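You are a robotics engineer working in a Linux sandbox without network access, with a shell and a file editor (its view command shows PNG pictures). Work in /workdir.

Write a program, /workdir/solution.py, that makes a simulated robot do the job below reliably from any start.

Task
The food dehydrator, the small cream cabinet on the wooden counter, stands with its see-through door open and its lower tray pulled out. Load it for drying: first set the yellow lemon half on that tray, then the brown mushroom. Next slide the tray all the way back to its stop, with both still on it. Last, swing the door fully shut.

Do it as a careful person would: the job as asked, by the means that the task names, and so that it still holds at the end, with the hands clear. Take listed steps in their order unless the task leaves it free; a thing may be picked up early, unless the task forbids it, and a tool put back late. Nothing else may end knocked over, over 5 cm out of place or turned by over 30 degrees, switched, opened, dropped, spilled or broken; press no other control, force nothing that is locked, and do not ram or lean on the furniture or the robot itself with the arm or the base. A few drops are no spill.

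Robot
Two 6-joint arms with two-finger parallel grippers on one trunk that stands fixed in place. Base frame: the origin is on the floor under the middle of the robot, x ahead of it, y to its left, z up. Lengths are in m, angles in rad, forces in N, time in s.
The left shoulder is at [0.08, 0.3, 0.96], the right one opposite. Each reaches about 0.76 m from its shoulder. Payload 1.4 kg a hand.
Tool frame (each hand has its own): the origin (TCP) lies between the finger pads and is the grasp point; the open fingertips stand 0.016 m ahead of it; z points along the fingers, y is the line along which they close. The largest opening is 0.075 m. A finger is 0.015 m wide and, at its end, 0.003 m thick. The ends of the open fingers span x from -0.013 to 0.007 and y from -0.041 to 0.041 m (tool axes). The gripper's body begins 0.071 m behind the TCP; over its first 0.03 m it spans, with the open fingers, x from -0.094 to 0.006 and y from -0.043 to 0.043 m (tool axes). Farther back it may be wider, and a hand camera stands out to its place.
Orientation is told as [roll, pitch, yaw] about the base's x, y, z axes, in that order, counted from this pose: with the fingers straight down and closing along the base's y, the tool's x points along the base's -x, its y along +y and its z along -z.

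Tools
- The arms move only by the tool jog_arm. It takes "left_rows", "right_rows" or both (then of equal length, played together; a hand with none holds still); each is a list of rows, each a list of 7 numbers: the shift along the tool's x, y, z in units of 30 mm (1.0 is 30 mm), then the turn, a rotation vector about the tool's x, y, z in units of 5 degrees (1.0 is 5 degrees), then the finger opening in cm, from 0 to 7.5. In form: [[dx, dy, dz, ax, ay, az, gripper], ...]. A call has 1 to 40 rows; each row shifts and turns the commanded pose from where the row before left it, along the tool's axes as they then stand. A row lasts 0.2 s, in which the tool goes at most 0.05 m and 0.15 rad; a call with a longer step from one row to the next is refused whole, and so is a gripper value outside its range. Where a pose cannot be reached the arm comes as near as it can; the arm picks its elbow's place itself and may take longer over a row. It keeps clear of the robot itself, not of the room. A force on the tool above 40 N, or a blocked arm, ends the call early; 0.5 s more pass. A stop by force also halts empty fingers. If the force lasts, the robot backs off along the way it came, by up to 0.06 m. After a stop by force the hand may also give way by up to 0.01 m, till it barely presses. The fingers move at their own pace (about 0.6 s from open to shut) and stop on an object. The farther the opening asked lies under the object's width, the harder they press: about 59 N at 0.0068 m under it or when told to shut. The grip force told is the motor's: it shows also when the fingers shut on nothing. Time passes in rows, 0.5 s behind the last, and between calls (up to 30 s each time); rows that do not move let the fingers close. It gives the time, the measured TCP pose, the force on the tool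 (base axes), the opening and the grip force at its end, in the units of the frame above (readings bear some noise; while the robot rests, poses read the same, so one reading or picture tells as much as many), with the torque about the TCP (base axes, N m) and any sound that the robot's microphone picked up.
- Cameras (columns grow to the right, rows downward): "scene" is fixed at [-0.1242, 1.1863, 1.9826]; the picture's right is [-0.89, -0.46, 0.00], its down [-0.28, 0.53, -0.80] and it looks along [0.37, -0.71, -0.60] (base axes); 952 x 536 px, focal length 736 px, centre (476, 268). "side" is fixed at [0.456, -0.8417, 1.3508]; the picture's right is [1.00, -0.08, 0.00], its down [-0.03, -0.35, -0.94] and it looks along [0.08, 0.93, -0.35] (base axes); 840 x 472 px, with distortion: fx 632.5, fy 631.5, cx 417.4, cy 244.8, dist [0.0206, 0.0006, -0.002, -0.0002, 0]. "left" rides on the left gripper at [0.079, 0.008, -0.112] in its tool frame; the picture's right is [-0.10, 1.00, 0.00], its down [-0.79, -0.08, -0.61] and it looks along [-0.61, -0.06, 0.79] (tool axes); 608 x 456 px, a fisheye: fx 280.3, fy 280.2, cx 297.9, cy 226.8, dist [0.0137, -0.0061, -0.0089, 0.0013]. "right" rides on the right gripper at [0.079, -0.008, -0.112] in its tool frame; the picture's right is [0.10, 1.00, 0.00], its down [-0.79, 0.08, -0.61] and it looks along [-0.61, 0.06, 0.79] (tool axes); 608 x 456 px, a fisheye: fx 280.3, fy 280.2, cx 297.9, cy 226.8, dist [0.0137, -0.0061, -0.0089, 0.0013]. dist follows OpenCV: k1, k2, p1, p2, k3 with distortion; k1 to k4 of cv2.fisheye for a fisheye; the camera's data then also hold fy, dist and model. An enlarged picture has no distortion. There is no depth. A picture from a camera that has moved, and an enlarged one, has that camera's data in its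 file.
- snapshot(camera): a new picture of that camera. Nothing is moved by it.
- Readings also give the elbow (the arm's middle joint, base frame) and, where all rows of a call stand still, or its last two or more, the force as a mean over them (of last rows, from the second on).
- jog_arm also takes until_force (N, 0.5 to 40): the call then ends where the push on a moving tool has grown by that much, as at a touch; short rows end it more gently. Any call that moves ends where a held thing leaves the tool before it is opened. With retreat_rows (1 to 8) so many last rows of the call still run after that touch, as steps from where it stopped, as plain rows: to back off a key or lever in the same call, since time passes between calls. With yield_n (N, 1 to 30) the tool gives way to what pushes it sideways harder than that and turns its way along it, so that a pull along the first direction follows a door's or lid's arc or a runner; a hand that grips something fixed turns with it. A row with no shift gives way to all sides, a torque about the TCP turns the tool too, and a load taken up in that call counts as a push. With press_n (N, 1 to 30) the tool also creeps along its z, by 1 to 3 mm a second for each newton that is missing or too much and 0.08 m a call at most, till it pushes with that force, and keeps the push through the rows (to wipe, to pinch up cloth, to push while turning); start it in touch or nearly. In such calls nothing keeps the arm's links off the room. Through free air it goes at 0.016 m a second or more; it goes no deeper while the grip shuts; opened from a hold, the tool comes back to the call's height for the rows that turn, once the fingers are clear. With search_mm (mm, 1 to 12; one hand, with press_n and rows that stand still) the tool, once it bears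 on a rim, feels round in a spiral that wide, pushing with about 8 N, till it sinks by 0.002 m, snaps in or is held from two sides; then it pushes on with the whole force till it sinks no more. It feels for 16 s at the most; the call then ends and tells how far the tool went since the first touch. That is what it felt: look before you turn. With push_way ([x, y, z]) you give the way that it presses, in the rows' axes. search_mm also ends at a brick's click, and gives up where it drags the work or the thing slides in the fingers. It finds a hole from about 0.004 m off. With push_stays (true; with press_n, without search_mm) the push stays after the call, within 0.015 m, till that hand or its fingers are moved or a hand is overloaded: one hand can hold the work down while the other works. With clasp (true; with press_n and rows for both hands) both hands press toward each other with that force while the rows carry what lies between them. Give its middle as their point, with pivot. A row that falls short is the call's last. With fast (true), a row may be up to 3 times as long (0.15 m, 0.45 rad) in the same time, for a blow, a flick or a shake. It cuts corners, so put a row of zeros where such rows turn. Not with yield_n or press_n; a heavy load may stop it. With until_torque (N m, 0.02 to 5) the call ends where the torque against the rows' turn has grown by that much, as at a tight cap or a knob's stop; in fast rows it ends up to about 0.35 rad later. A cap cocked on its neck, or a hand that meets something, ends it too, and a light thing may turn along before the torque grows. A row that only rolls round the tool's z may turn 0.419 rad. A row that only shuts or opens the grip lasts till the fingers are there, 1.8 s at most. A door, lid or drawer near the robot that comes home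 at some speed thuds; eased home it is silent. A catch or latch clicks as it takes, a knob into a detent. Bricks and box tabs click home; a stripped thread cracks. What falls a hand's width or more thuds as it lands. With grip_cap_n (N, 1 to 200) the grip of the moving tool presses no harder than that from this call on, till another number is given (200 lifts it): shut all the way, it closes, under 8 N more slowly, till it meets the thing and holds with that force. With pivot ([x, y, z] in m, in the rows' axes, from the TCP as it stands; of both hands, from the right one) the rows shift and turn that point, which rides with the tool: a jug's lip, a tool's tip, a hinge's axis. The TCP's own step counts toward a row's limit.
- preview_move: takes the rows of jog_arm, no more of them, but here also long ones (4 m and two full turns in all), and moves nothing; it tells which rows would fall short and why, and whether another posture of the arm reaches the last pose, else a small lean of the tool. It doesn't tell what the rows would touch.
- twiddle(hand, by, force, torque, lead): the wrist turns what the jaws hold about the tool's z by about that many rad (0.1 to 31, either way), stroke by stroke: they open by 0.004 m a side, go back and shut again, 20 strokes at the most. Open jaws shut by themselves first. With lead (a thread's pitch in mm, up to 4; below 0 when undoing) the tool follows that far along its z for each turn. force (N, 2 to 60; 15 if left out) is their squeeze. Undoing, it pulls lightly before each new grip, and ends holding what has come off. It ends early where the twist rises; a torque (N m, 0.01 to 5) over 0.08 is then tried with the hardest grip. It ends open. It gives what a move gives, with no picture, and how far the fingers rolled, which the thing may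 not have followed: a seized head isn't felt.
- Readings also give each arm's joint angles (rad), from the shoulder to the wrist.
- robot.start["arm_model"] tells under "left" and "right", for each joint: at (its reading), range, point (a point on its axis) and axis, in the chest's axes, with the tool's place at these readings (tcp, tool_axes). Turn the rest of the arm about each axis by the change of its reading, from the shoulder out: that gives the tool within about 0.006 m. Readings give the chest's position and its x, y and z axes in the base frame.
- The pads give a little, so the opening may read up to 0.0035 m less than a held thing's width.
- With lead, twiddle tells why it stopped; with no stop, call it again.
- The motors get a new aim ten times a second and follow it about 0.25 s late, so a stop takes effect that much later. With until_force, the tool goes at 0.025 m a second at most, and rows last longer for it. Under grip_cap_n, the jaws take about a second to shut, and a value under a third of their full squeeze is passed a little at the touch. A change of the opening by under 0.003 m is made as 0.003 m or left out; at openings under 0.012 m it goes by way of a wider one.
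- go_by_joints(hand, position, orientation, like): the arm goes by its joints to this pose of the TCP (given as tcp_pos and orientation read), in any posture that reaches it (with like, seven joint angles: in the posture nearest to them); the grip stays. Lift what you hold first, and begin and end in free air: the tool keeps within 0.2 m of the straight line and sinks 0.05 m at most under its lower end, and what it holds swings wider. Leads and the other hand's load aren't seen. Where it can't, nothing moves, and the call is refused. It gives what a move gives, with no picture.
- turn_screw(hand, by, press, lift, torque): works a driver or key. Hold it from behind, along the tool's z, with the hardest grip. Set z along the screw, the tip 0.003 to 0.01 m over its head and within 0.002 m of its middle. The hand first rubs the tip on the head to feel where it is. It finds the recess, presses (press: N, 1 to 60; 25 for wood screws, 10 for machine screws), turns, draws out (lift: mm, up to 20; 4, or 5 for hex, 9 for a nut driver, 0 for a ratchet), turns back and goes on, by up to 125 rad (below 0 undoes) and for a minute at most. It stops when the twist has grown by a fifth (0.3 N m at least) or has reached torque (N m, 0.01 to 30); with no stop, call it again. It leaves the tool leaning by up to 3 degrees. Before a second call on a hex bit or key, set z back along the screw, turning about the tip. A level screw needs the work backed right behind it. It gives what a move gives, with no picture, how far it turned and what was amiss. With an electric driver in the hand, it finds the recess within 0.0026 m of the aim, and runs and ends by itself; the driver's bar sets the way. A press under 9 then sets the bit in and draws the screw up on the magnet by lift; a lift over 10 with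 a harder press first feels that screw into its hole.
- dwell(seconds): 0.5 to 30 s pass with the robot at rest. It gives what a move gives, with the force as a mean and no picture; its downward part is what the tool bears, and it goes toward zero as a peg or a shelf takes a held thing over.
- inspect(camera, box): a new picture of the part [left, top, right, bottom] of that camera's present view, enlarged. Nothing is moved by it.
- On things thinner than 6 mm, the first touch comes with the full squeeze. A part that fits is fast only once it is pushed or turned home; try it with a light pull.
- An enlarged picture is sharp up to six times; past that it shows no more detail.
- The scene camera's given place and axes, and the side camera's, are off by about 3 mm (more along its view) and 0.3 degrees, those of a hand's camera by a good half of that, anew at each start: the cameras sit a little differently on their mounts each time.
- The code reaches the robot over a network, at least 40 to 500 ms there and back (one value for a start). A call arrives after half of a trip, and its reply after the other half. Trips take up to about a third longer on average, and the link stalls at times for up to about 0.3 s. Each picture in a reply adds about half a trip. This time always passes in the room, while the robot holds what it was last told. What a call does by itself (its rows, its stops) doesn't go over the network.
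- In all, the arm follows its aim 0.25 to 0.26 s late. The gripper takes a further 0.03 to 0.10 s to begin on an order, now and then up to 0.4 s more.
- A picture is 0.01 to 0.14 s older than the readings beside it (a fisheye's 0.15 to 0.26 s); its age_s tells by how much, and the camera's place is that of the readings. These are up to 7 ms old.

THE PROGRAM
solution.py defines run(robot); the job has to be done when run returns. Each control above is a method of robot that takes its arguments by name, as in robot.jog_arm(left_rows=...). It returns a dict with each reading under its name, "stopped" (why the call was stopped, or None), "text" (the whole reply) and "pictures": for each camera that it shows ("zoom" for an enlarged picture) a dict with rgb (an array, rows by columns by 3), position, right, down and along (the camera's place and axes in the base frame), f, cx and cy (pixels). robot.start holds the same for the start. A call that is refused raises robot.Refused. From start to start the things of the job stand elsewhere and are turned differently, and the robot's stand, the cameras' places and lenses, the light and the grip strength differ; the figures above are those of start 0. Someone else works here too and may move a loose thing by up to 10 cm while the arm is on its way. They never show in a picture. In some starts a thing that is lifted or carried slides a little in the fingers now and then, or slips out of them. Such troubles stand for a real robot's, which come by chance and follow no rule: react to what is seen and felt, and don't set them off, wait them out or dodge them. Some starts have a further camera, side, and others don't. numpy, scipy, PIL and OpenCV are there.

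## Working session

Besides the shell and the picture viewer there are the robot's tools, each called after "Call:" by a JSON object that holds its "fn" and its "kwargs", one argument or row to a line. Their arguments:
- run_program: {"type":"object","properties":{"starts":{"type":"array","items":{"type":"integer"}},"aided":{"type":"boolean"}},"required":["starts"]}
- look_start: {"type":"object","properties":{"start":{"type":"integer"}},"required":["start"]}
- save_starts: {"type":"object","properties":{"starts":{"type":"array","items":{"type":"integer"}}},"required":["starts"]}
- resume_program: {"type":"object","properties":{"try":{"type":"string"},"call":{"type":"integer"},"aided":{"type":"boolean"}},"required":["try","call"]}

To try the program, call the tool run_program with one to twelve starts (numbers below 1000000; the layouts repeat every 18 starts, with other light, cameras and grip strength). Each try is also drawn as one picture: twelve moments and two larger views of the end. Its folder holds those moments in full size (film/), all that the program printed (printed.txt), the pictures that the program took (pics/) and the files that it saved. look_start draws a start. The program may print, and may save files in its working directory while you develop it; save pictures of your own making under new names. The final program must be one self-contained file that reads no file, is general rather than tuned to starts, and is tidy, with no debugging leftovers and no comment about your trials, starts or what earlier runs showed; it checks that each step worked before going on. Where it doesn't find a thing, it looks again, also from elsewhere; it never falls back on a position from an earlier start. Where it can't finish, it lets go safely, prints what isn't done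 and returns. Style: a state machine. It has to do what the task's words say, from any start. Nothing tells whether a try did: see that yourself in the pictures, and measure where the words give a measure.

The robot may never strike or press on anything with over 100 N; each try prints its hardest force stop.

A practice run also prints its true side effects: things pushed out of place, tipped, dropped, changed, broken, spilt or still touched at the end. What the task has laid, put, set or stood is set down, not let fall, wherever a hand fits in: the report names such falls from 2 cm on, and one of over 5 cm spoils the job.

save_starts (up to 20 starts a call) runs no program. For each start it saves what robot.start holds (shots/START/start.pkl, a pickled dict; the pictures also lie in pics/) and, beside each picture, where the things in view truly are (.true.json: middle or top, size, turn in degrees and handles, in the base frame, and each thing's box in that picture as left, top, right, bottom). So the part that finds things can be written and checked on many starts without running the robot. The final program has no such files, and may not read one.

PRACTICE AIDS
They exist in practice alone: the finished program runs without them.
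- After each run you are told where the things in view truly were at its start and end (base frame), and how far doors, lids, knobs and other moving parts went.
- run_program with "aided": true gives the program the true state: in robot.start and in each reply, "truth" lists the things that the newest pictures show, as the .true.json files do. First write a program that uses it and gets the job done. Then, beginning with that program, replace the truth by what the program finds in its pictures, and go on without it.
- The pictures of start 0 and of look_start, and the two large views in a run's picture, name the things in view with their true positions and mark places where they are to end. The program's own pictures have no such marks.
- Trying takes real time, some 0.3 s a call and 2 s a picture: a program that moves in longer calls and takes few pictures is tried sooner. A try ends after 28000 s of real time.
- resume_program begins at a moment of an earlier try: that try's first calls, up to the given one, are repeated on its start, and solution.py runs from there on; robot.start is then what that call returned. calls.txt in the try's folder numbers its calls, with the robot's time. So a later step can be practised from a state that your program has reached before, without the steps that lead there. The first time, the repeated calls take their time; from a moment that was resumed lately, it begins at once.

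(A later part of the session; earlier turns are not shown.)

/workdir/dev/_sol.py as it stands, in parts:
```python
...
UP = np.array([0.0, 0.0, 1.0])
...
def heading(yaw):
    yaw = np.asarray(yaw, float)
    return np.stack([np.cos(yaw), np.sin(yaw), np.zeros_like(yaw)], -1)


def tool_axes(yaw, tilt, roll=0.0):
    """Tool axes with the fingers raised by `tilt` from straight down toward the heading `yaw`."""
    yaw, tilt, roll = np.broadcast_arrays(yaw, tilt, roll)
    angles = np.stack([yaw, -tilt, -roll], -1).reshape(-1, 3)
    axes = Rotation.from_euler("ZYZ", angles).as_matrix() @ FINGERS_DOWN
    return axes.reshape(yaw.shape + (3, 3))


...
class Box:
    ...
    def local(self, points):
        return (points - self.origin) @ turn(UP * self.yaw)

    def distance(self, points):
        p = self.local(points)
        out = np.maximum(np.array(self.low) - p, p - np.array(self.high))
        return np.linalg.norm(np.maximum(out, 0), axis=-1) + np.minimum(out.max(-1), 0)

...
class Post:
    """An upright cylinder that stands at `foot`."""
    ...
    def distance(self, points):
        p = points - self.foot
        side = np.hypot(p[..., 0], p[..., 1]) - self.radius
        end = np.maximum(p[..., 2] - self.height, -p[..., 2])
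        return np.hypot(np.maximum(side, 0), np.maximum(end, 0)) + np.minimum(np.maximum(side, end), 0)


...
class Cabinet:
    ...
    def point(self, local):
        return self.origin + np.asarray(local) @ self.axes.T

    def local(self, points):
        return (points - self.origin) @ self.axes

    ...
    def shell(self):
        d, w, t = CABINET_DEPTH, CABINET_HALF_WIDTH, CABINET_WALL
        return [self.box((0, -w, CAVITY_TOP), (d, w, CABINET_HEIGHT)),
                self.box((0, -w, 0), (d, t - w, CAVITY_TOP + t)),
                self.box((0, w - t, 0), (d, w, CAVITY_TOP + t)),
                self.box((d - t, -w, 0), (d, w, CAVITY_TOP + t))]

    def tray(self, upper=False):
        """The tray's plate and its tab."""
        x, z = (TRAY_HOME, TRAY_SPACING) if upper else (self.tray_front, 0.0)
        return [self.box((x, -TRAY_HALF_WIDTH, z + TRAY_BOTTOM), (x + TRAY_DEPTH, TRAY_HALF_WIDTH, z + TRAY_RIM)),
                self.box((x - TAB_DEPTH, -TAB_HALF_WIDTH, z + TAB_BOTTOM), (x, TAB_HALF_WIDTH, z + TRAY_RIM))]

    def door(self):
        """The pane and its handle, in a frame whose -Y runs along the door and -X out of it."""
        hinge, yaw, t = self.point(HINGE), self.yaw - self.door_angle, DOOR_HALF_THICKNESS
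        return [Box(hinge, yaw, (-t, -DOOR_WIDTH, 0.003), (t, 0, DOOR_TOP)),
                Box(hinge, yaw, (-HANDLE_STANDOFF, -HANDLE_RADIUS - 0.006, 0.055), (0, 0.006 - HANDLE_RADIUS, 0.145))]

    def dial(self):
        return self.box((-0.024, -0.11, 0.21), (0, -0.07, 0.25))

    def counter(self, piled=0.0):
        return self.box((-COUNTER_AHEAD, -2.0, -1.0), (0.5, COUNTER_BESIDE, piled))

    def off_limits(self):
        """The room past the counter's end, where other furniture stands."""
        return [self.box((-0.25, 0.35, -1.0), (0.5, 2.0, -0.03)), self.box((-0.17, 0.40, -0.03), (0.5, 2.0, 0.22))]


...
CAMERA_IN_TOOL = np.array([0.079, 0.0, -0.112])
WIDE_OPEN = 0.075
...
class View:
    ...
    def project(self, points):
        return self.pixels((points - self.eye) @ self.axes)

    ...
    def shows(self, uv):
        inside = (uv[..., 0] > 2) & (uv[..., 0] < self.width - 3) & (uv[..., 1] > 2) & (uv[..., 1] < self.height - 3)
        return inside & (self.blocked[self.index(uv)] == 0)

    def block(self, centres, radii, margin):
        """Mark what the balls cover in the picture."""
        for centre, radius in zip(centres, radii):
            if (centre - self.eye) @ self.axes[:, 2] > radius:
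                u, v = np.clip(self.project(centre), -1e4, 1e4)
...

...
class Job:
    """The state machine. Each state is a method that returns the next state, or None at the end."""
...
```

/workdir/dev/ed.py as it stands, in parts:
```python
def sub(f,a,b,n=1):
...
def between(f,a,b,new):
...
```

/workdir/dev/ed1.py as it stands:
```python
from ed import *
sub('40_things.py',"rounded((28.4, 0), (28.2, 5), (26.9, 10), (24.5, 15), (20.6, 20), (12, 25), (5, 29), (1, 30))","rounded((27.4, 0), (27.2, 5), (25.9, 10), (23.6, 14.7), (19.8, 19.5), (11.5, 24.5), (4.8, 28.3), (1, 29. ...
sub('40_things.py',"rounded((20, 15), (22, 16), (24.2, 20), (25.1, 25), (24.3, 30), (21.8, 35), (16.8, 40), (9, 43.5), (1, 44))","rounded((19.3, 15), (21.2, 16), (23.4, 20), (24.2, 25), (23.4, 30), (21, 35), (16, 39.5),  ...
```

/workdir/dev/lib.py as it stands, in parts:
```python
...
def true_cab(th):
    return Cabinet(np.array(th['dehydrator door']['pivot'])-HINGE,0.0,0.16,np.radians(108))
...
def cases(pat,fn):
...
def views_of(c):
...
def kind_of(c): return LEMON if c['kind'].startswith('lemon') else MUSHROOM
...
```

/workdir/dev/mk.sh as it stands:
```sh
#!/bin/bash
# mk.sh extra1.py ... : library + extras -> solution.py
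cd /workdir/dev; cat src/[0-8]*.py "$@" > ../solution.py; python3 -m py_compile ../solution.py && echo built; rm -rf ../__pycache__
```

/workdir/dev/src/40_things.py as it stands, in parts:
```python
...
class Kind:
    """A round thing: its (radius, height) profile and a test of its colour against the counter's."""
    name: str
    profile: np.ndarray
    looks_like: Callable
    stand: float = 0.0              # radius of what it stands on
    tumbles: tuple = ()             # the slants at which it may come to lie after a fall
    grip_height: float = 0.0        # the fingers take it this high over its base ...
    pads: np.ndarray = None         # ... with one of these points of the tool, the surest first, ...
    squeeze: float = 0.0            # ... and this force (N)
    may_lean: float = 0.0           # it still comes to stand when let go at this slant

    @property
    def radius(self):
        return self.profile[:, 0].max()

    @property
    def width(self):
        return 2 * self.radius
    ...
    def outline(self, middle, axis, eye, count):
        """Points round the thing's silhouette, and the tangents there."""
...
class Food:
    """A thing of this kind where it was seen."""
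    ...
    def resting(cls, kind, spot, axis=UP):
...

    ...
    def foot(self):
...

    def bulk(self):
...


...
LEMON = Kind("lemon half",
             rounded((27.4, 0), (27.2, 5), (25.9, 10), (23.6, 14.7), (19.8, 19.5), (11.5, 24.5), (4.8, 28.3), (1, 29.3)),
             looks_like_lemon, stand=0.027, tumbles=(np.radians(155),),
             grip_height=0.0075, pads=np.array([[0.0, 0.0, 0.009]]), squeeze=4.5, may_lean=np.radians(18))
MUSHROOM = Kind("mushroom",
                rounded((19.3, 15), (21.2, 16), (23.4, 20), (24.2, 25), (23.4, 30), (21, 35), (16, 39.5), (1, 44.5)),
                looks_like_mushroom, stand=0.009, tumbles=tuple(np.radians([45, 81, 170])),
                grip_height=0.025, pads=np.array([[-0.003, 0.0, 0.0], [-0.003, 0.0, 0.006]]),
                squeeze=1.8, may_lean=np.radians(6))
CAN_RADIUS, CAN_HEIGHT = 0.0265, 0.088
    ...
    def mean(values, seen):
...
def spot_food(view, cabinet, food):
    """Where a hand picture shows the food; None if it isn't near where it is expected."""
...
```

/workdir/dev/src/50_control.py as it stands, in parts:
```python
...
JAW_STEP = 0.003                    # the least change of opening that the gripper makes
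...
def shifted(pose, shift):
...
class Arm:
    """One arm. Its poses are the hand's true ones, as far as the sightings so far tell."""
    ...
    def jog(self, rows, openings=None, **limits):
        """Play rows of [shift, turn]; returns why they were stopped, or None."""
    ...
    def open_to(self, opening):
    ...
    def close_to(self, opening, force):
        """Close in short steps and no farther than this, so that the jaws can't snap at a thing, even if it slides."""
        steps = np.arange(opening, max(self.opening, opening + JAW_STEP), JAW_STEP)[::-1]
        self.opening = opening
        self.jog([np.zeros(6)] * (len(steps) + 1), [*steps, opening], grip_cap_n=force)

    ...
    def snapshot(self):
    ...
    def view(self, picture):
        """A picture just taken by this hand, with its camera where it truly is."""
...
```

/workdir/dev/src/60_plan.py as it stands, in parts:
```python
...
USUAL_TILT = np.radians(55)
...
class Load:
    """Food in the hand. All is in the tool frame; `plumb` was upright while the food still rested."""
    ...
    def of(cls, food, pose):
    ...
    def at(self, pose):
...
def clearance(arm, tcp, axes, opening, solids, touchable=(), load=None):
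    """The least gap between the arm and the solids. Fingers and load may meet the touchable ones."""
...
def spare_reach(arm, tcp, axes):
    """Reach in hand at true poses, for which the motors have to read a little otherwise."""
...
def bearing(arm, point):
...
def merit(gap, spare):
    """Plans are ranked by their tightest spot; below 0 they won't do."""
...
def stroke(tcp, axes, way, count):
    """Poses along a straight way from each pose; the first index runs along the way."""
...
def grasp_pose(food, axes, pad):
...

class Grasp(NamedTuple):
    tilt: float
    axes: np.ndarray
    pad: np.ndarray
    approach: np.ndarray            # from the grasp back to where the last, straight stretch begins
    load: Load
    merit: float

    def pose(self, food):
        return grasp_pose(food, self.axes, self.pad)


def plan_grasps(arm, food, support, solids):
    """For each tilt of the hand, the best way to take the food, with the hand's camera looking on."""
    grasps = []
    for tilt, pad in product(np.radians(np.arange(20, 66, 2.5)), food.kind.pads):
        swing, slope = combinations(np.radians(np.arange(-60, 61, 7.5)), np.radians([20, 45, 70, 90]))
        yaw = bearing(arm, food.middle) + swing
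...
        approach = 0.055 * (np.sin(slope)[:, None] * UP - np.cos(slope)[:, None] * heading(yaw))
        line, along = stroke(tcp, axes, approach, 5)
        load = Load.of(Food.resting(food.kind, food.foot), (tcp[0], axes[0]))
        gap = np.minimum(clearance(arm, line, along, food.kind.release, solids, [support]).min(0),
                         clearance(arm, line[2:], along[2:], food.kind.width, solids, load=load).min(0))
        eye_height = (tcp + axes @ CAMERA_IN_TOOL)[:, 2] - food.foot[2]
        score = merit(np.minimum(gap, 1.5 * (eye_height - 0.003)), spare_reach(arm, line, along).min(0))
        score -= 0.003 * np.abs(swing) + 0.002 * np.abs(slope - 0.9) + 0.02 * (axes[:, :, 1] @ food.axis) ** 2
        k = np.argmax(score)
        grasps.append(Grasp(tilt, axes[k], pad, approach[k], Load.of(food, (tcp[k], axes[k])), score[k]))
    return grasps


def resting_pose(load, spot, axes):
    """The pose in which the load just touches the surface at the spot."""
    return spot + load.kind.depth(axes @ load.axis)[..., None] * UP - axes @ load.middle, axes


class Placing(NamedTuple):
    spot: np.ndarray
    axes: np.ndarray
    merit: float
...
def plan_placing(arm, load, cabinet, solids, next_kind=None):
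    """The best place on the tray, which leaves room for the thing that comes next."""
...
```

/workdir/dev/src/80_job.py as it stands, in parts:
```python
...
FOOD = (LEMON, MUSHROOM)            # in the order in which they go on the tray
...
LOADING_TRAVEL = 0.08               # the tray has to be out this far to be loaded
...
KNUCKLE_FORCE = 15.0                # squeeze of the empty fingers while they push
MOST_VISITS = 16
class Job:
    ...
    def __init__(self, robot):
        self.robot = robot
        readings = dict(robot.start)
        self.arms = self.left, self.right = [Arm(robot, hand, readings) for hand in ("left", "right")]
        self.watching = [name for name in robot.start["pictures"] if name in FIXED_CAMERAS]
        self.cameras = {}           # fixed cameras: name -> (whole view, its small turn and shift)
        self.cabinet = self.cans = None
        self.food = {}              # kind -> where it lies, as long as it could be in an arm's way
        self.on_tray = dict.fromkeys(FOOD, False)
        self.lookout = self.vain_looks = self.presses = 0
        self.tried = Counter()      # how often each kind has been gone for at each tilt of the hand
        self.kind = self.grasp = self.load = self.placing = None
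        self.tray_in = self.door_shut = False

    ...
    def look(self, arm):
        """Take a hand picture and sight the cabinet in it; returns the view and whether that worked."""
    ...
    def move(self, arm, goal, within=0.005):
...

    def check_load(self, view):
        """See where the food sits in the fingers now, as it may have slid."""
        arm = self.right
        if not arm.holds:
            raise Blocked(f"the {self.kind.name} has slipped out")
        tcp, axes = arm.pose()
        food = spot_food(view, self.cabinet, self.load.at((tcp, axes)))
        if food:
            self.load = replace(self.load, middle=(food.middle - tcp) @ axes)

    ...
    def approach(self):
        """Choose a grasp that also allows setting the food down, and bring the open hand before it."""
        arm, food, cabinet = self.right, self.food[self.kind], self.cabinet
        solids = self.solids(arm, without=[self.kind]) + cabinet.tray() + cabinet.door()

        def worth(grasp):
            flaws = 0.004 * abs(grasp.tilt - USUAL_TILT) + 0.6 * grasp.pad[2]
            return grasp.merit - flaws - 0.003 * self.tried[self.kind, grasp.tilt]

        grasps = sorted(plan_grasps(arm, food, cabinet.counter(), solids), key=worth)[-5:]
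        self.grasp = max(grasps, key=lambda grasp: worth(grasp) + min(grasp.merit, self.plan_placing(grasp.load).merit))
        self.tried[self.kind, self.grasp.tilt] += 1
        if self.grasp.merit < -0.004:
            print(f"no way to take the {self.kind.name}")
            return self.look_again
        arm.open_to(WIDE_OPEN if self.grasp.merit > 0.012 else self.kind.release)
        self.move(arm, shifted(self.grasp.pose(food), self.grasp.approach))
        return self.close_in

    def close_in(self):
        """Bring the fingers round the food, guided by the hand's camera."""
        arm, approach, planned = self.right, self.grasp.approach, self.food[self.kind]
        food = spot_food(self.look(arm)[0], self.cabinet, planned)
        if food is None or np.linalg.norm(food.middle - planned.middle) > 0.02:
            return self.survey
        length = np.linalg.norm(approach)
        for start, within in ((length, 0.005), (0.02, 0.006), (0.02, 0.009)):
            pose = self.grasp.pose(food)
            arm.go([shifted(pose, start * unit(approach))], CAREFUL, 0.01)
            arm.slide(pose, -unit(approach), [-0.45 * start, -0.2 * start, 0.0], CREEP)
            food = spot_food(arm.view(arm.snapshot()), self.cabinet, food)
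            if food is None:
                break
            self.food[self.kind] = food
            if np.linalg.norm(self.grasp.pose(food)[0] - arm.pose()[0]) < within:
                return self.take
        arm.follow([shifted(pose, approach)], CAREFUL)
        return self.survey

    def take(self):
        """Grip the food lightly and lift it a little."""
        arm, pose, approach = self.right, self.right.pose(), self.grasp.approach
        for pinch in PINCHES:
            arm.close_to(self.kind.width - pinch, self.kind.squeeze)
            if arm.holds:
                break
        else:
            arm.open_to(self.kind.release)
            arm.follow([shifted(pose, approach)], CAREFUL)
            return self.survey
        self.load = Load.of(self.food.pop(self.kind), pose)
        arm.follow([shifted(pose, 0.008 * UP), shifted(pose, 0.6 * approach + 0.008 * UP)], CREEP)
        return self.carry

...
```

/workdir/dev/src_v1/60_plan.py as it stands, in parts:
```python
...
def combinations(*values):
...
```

```bash
cd /workdir/dev; python3 - <<'E'
from ed import *
between('60_plan.py','class Grasp','def resting_pose','''class Grasp(NamedTuple):
    axes: np.ndarray
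    pad: np.ndarray
    approach: np.ndarray            # from the grasp back to where the last, straight stretch begins
    load: Load
    merit: float
    worth: float                    # the merit less what is awkward about it

    def pose(self, food):
        return grasp_pose(food, self.axes, self.pad)


def plan_grasps(arm, food, support, solids, tried):
    """For each tilt of the hand, the best way to take the food, with the hand's camera looking on.

    `tried` holds the hand's axes at earlier goes; other ones are preferred.
    """
    grasps = []
    swing, slope = combinations(np.radians(np.arange(-60, 61, 7.5)), np.radians([20, 45, 70, 90]))
    yaw = bearing(arm, food.middle) + swing
    approach = 0.055 * (np.sin(slope)[:, None] * UP - np.cos(slope)[:, None] * heading(yaw))
    for tilt, pad in product(np.radians(np.arange(20, 66, 2.5)), food.kind.pads):
        tcp, axes = grasp_pose(food, tool_axes(yaw, tilt), pad)
        line, along = stroke(tcp, axes, approach, 5)
        load = Load.of(Food.resting(food.kind, food.foot), (tcp[0], axes[0]))
        gap = np.minimum(clearance(arm, line, along, food.kind.release, solids, [support]).min(0),
                         clearance(arm, line[2:], along[2:], food.kind.width, solids, load=load).min(0))
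        eye = tcp + axes @ CAMERA_IN_TOOL
        gap = np.minimum(gap, 1.5 * (eye[:, 2] - food.foot[2] - 0.003))
        merits = merit(gap, spare_reach(arm, line, along).min(0))
        sight = stroke(eye, axes, 0.75 * (food.middle - eye), 6)[0][1:]
        hidden = np.clip(0.015 - np.min([solid.distance(sight) for solid in solids], (0, 1)), 0, 0.025)
        repeats = sum(np.exp(-20 * np.sum((axes - earlier) ** 2, (1, 2))) for earlier in tried)
        worth = merits - (0.004 * abs(tilt - USUAL_TILT) + 0.003 * np.abs(swing) + 0.002 * np.abs(slope - 0.9)
                          + 0.6 * pad[2] + 0.02 * (axes[:, :, 1] @ food.axis) ** 2 + 0.35 * hidden + 0.003 * repeats)
        k = np.argmax(worth)
        grasps.append(Grasp(axes[k], pad, approach[k], Load.of(food, (tcp[k], axes[k])), merits[k], worth[k]))
    return grasps


''')
between('80_job.py','\n        def worth(grasp)','        self.move(arm, shifted(self.grasp.pose','''        grasps = plan_grasps(arm, food, cabinet.counter(), solids, self.tried[self.kind])
        self.grasp = max(sorted(grasps, key=lambda grasp: grasp.worth)[-5:],
                         key=lambda grasp: grasp.worth + min(grasp.merit, self.plan_placing(grasp.load).merit))
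        self.tried[self.kind].append(self.grasp.axes)
        if self.grasp.merit < -0.003:
            print(f"no way to take the {self.kind.name}")
            return self.look_again
        arm.open_to(WIDE_OPEN if self.grasp.merit > 0.013 else self.kind.release)
''')
sub('80_job.py',"self.tried = Counter()      # how often each kind has been gone for at each tilt of the hand","self.tried = {kind: [] for kind in FOOD}        # the hand's axes at each go for this food")
sub('80_job.py','''    def check_load(self, view):''','''    def spot(self, view, food):
        """Where a hand picture shows the food, or None. If the other food hides it, it is taken to be where it was."""
        for other in self.food.values():
            nearer = np.linalg.norm(other.middle - view.eye) < np.linalg.norm(food.middle - view.eye)
            if nearer and other.kind is not food.kind:
                view.block([other.middle], [other.kind.radius], 0.004)
                if view.shows(view.project(food.kind.outline(food.middle, food.axis, view.eye, 24)[0])).mean() < 0.5:
                    return food
        return spot_food(view, self.cabinet, food)

    def check_load(self, view):''')
sub('80_job.py','food = spot_food(view, self.cabinet, self.load.at((tcp, axes)))','food = self.spot(view, self.load.at((tcp, axes)))')
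sub('80_job.py','food = spot_food(self.look(arm)[0], self.cabinet, planned)','food = self.spot(self.look(arm)[0], planned)')
sub('80_job.py','food = spot_food(arm.view(arm.snapshot()), self.cabinet, food)','food = self.spot(arm.view(arm.snapshot()), food)')
sub('80_job.py','''        for pinch in PINCHES:
            arm.close_to(self.kind.width - pinch, self.kind.squeeze)
''','''        for opening in (self.kind.pinch, self.kind.pinch - JAW_STEP):
            arm.close_to(opening, self.kind.squeeze)
''')
sub('80_job.py',"PINCHES = (0.0045, 0.008)           # the jaws may close this far under the food's width\n",'')
sub('40_things.py',"    squeeze: float = 0.0            # ... and this force (N)\n","    squeeze: float = 0.0            # ... with this force (N), ...\n    pinch: float = 0.0              # ... closing no farther than to this opening\n")
sub('40_things.py',"pads=np.array([[0.0, 0.0, 0.009]]), squeeze=4.5, may_lean","pads=np.array([[0.0, 0.0, 0.009]]),\n             squeeze=4.5, pinch=0.050, may_lean")
sub('40_things.py',"squeeze=1.8, may_lean","squeeze=1.8, pinch=0.0445, may_lean")
sub('50_control.py','self.jog([np.zeros(6)] * (len(steps) + 1), [*steps, opening], grip_cap_n=force)','self.jog([np.zeros(6)] * (len(steps) + 3), [*steps] + [opening] * 3, grip_cap_n=force)')
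E
cat > t_grasp.py <<'E'
from lib import *
class R: pass
def ang(R): return np.degrees([np.arctan2(R[1,2],R[0,2]),np.arccos(-R[2,2])]).round()
for s in list(range(18))+[-1]:
    st,th=load(abs(s)); T=true_cab(th); r=R(); r.start=st; rd=dict(st); arm=Arm(r,'right',rd)
    cans=[Post(np.array(th[n]['centre'][:2]+[.9]),CAN_RADIUS,CAN_HEIGHT) for n in th if ' can' in n]
    fixed=T.shell()+T.tray(True)+[T.dial()]+T.off_limits()+cans+T.tray()+T.door()
    F={k:Food.resting(k,np.array(th[k.name]['centre'][:2]+[.9])) for k in FOOD}
    if s<0: F[LEMON]=Food.resting(LEMON,T.point([-.108,-.243,0]))
    out=f'{s}'
    for k in FOOD:
        tried=[]; out+=f' {k.name[:3]} {(T.local(F[k].foot)[:2]*1000).round()}'
        for i in range(1 if s>=0 else 4):
            g=max(plan_grasps(arm,F[k],T.counter(),fixed+([F[MUSHROOM].bulk()] if k is LEMON else []),tried),key=lambda g:g.worth); tried.append(g.axes)
            out+=f' {ang(g.axes)} p{g.pad[2]*1000:.0f} m{g.merit*1000:.0f} w{g.worth*1000:.0f}'
    print(out)
E
python3 t_grasp.py; sed -n '/^def fit_edges/,/^def /p' src/30_cabinet.py
```

```text
0 lem [-132. -164.] [32. 53.] p9 m24 w17 mus [ -36. -312.] [ 2. 50.] p0 m24 w23
1 lem [ -72. -156.] [41. 53.] p9 m4 w-4 mus [-180. -178.] [11. 55.] p0 m24 w24
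2 lem [ -74. -348.] [-2. 45.] p9 m24 w18 mus [-197. -433.] [-13.  55.] p0 m24 w24
3 lem [-169. -140.] [16. 53.] p9 m24 w18 mus [-194. -267.] [ 2. 55.] p0 m24 w24
4 lem [-140. -300.] [ 3. 52.] p9 m24 w18 mus [ -36. -316.] [ 1. 50.] p0 m24 w23
5 lem [-104. -209.] [22. 48.] p9 m24 w18 mus [-152. -378.] [ 6. 55.] p0 m24 w24
6 lem [-135. -252.] [ 9. 52.] p9 m24 w18 mus [ -73. -360.] [-3. 50.] p0 m24 w23
7 lem [ -92. -260.] [-3. 48.] p9 m24 w18 mus [-189. -421.] [-22.  55.] p0 m24 w24
8 lem [-140.  -65.] [ 7. 58.] p9 m6 w-1 mus [-189. -276.] [ 0. 55.] p0 m24 w24
9 lem [ -46. -403.] [-17.  45.] p9 m24 w17 mus [-192. -424.] [-6. 55.] p0 m24 w24
10 lem [-143. -294.] [ 4. 53.] p9 m24 w18 mus [ -41. -382.] [-13.  50.] p0 m24 w23
11 lem [-170.  -60.] [19. 53.] p9 m24 w18 mus [ -83. -156.] [51. 45.] p0 m6 w2
12 lem [-167. -323.] [ 1. 53.] p9 m24 w18 mus [ -37. -348.] [-2. 50.] p0 m24 w23
13 lem [ -62. -276.] [11. 45.] p9 m24 w18 mus [ -49. -405.] [-40.  50.] p0 m24 w21
14 lem [-186. -335.] [-1. 53.] p9 m24 w18 mus [ -67. -389.] [-6. 50.] p0 m24 w23
15 lem [ -37. -199.] [12. 45.] p9 m24 w18 mus [ -71. -335.] [-38.  50.] p0 m24 w21
16 lem [-176. -218.] [ 7. 52.] p9 m24 w18 mus [-146. -374.] [-9. 55.] p0 m24 w24
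17 lem [ -80. -259.] [ 2. 48.] p9 m24 w18 mus [ -39. -499.] [-57.  58.] p6 m6 w-0
-1 lem [-108. -243.] [-26.  48.] p9 m17 w4 [-19.  42.] p9 m10 w1 [-26.  48.] p9 m17 w-0 [-34.  45.] p9 m18 w-3 mus [-180. -178.] [11. 55.] p0 m24 w24 [-4. 55.] p0 m24 w23 [26. 55.] p0 m24 w23 [11. 40.] p0 m24 w23
def fit_edges(shape_of, views, spread, widths, start=None):
    """Bring a model's edges onto those in the pictures.

    `shape_of(x)` gives, for each view, a function of the unknowns that places the model's edge
    points, and their tangents. The unknowns are `spread` (a matrix) times standard normal numbers.
    Returns the unknowns, their covariance and the share of the points that found their edge.
    """
    z = np.zeros(len(spread)) if start is None else np.linalg.solve(spread, start)
    for width in widths:
        targets, clear, shown = [], [], []
        for view, (place, tangents) in zip(views, shape_of(spread @ z)):
            uv, normal = image_normals(view, place(spread @ z), tangents)
            offset, quality = view.nearest_edges(uv, normal, width)
            targets.append((view, place, uv + offset[:, None] * normal, normal))
            clear.append(quality * view.shows(uv))
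            shown.append(view.shows(uv))
        clear, shown = np.concatenate(clear), np.concatenate(shown)

        def misses(y):
            return np.concatenate([np.sum((view.project(place(spread @ y)) - uv) * normal, -1)
                                   for view, place, uv, normal in targets])

        miss = misses(z)
        slope = np.stack([(misses(z + 1e-2 * e) - miss) / 1e-2 for e in np.eye(len(z))], 1)
        for _ in range(4):
            weight = clear / (1 + (miss / max(0.4 * width, 0.8)) ** 2) / max(0.5 * width, 1.5) ** 2
            stiffness = slope.T @ (weight[:, None] * slope) + np.eye(len(z))
            z = z - np.linalg.solve(stiffness, slope.T @ (weight * miss) + z)
            miss = misses(z)
    found = (np.abs(miss) < 1.5) & (clear > 0.25)
    return spread @ z, spread @ np.linalg.solve(stiffness, spread.T), found.sum() / max(shown.sum(), 20)


def refine_cabinet(views, guess):
```

```bash
cd /workdir/dev; cat > t_spot4.py <<'E'
from lib import *
C=cases('022_start109','spot_food')
class J: pass
for c in C[1:9]:
    j=J(); j.cabinet=c['cab']; j.food={MUSHROOM:Food.resting(MUSHROOM,c['cab'].point([-.178,-.1796,0]))}
    v=views_of(c)[0]; food=Food(kind_of(c),c['middle'],c['axis'])
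    f=Job.spot(j,v,food); print(c['n'],f is food, f and (c['cab'].local(f.middle)*1000).round())
E
python3 t_spot4.py; python3 smoke.py 014_start1 2>&1 | tail -17; ./mk.sh x_dev.py
```

```text
18 False [-111. -242.   15.]
23 True [-111. -242.   15.]
32 False [-110. -243.   19.]
37 False [-111. -245.   19.]
45 False [-110. -242.   16.]
50 True [-110. -242.   16.]
58 False [-110. -242.   16.]
63 True [-110. -242.   16.]
survey -> approach 6.9s
approach -> close_in 5.3s
close_in -> survey 0.1s
take -> carry 0.0s
carry -> set_down 3.5s
set_down -> survey 0.0s
approach -> close_in 6.5s
close_in -> take 0.1s
take -> carry 0.0s
recover -> carry 0.0s
carry -> set_down 3.7s
set_down -> survey 0.0s
push_tray -> locate 4.8s
swing_door -> check_door 4.4s
check_door -> swing_door 1.2s
Not done: tray slid in, door shut
give_up -> None 0.0s
built
```

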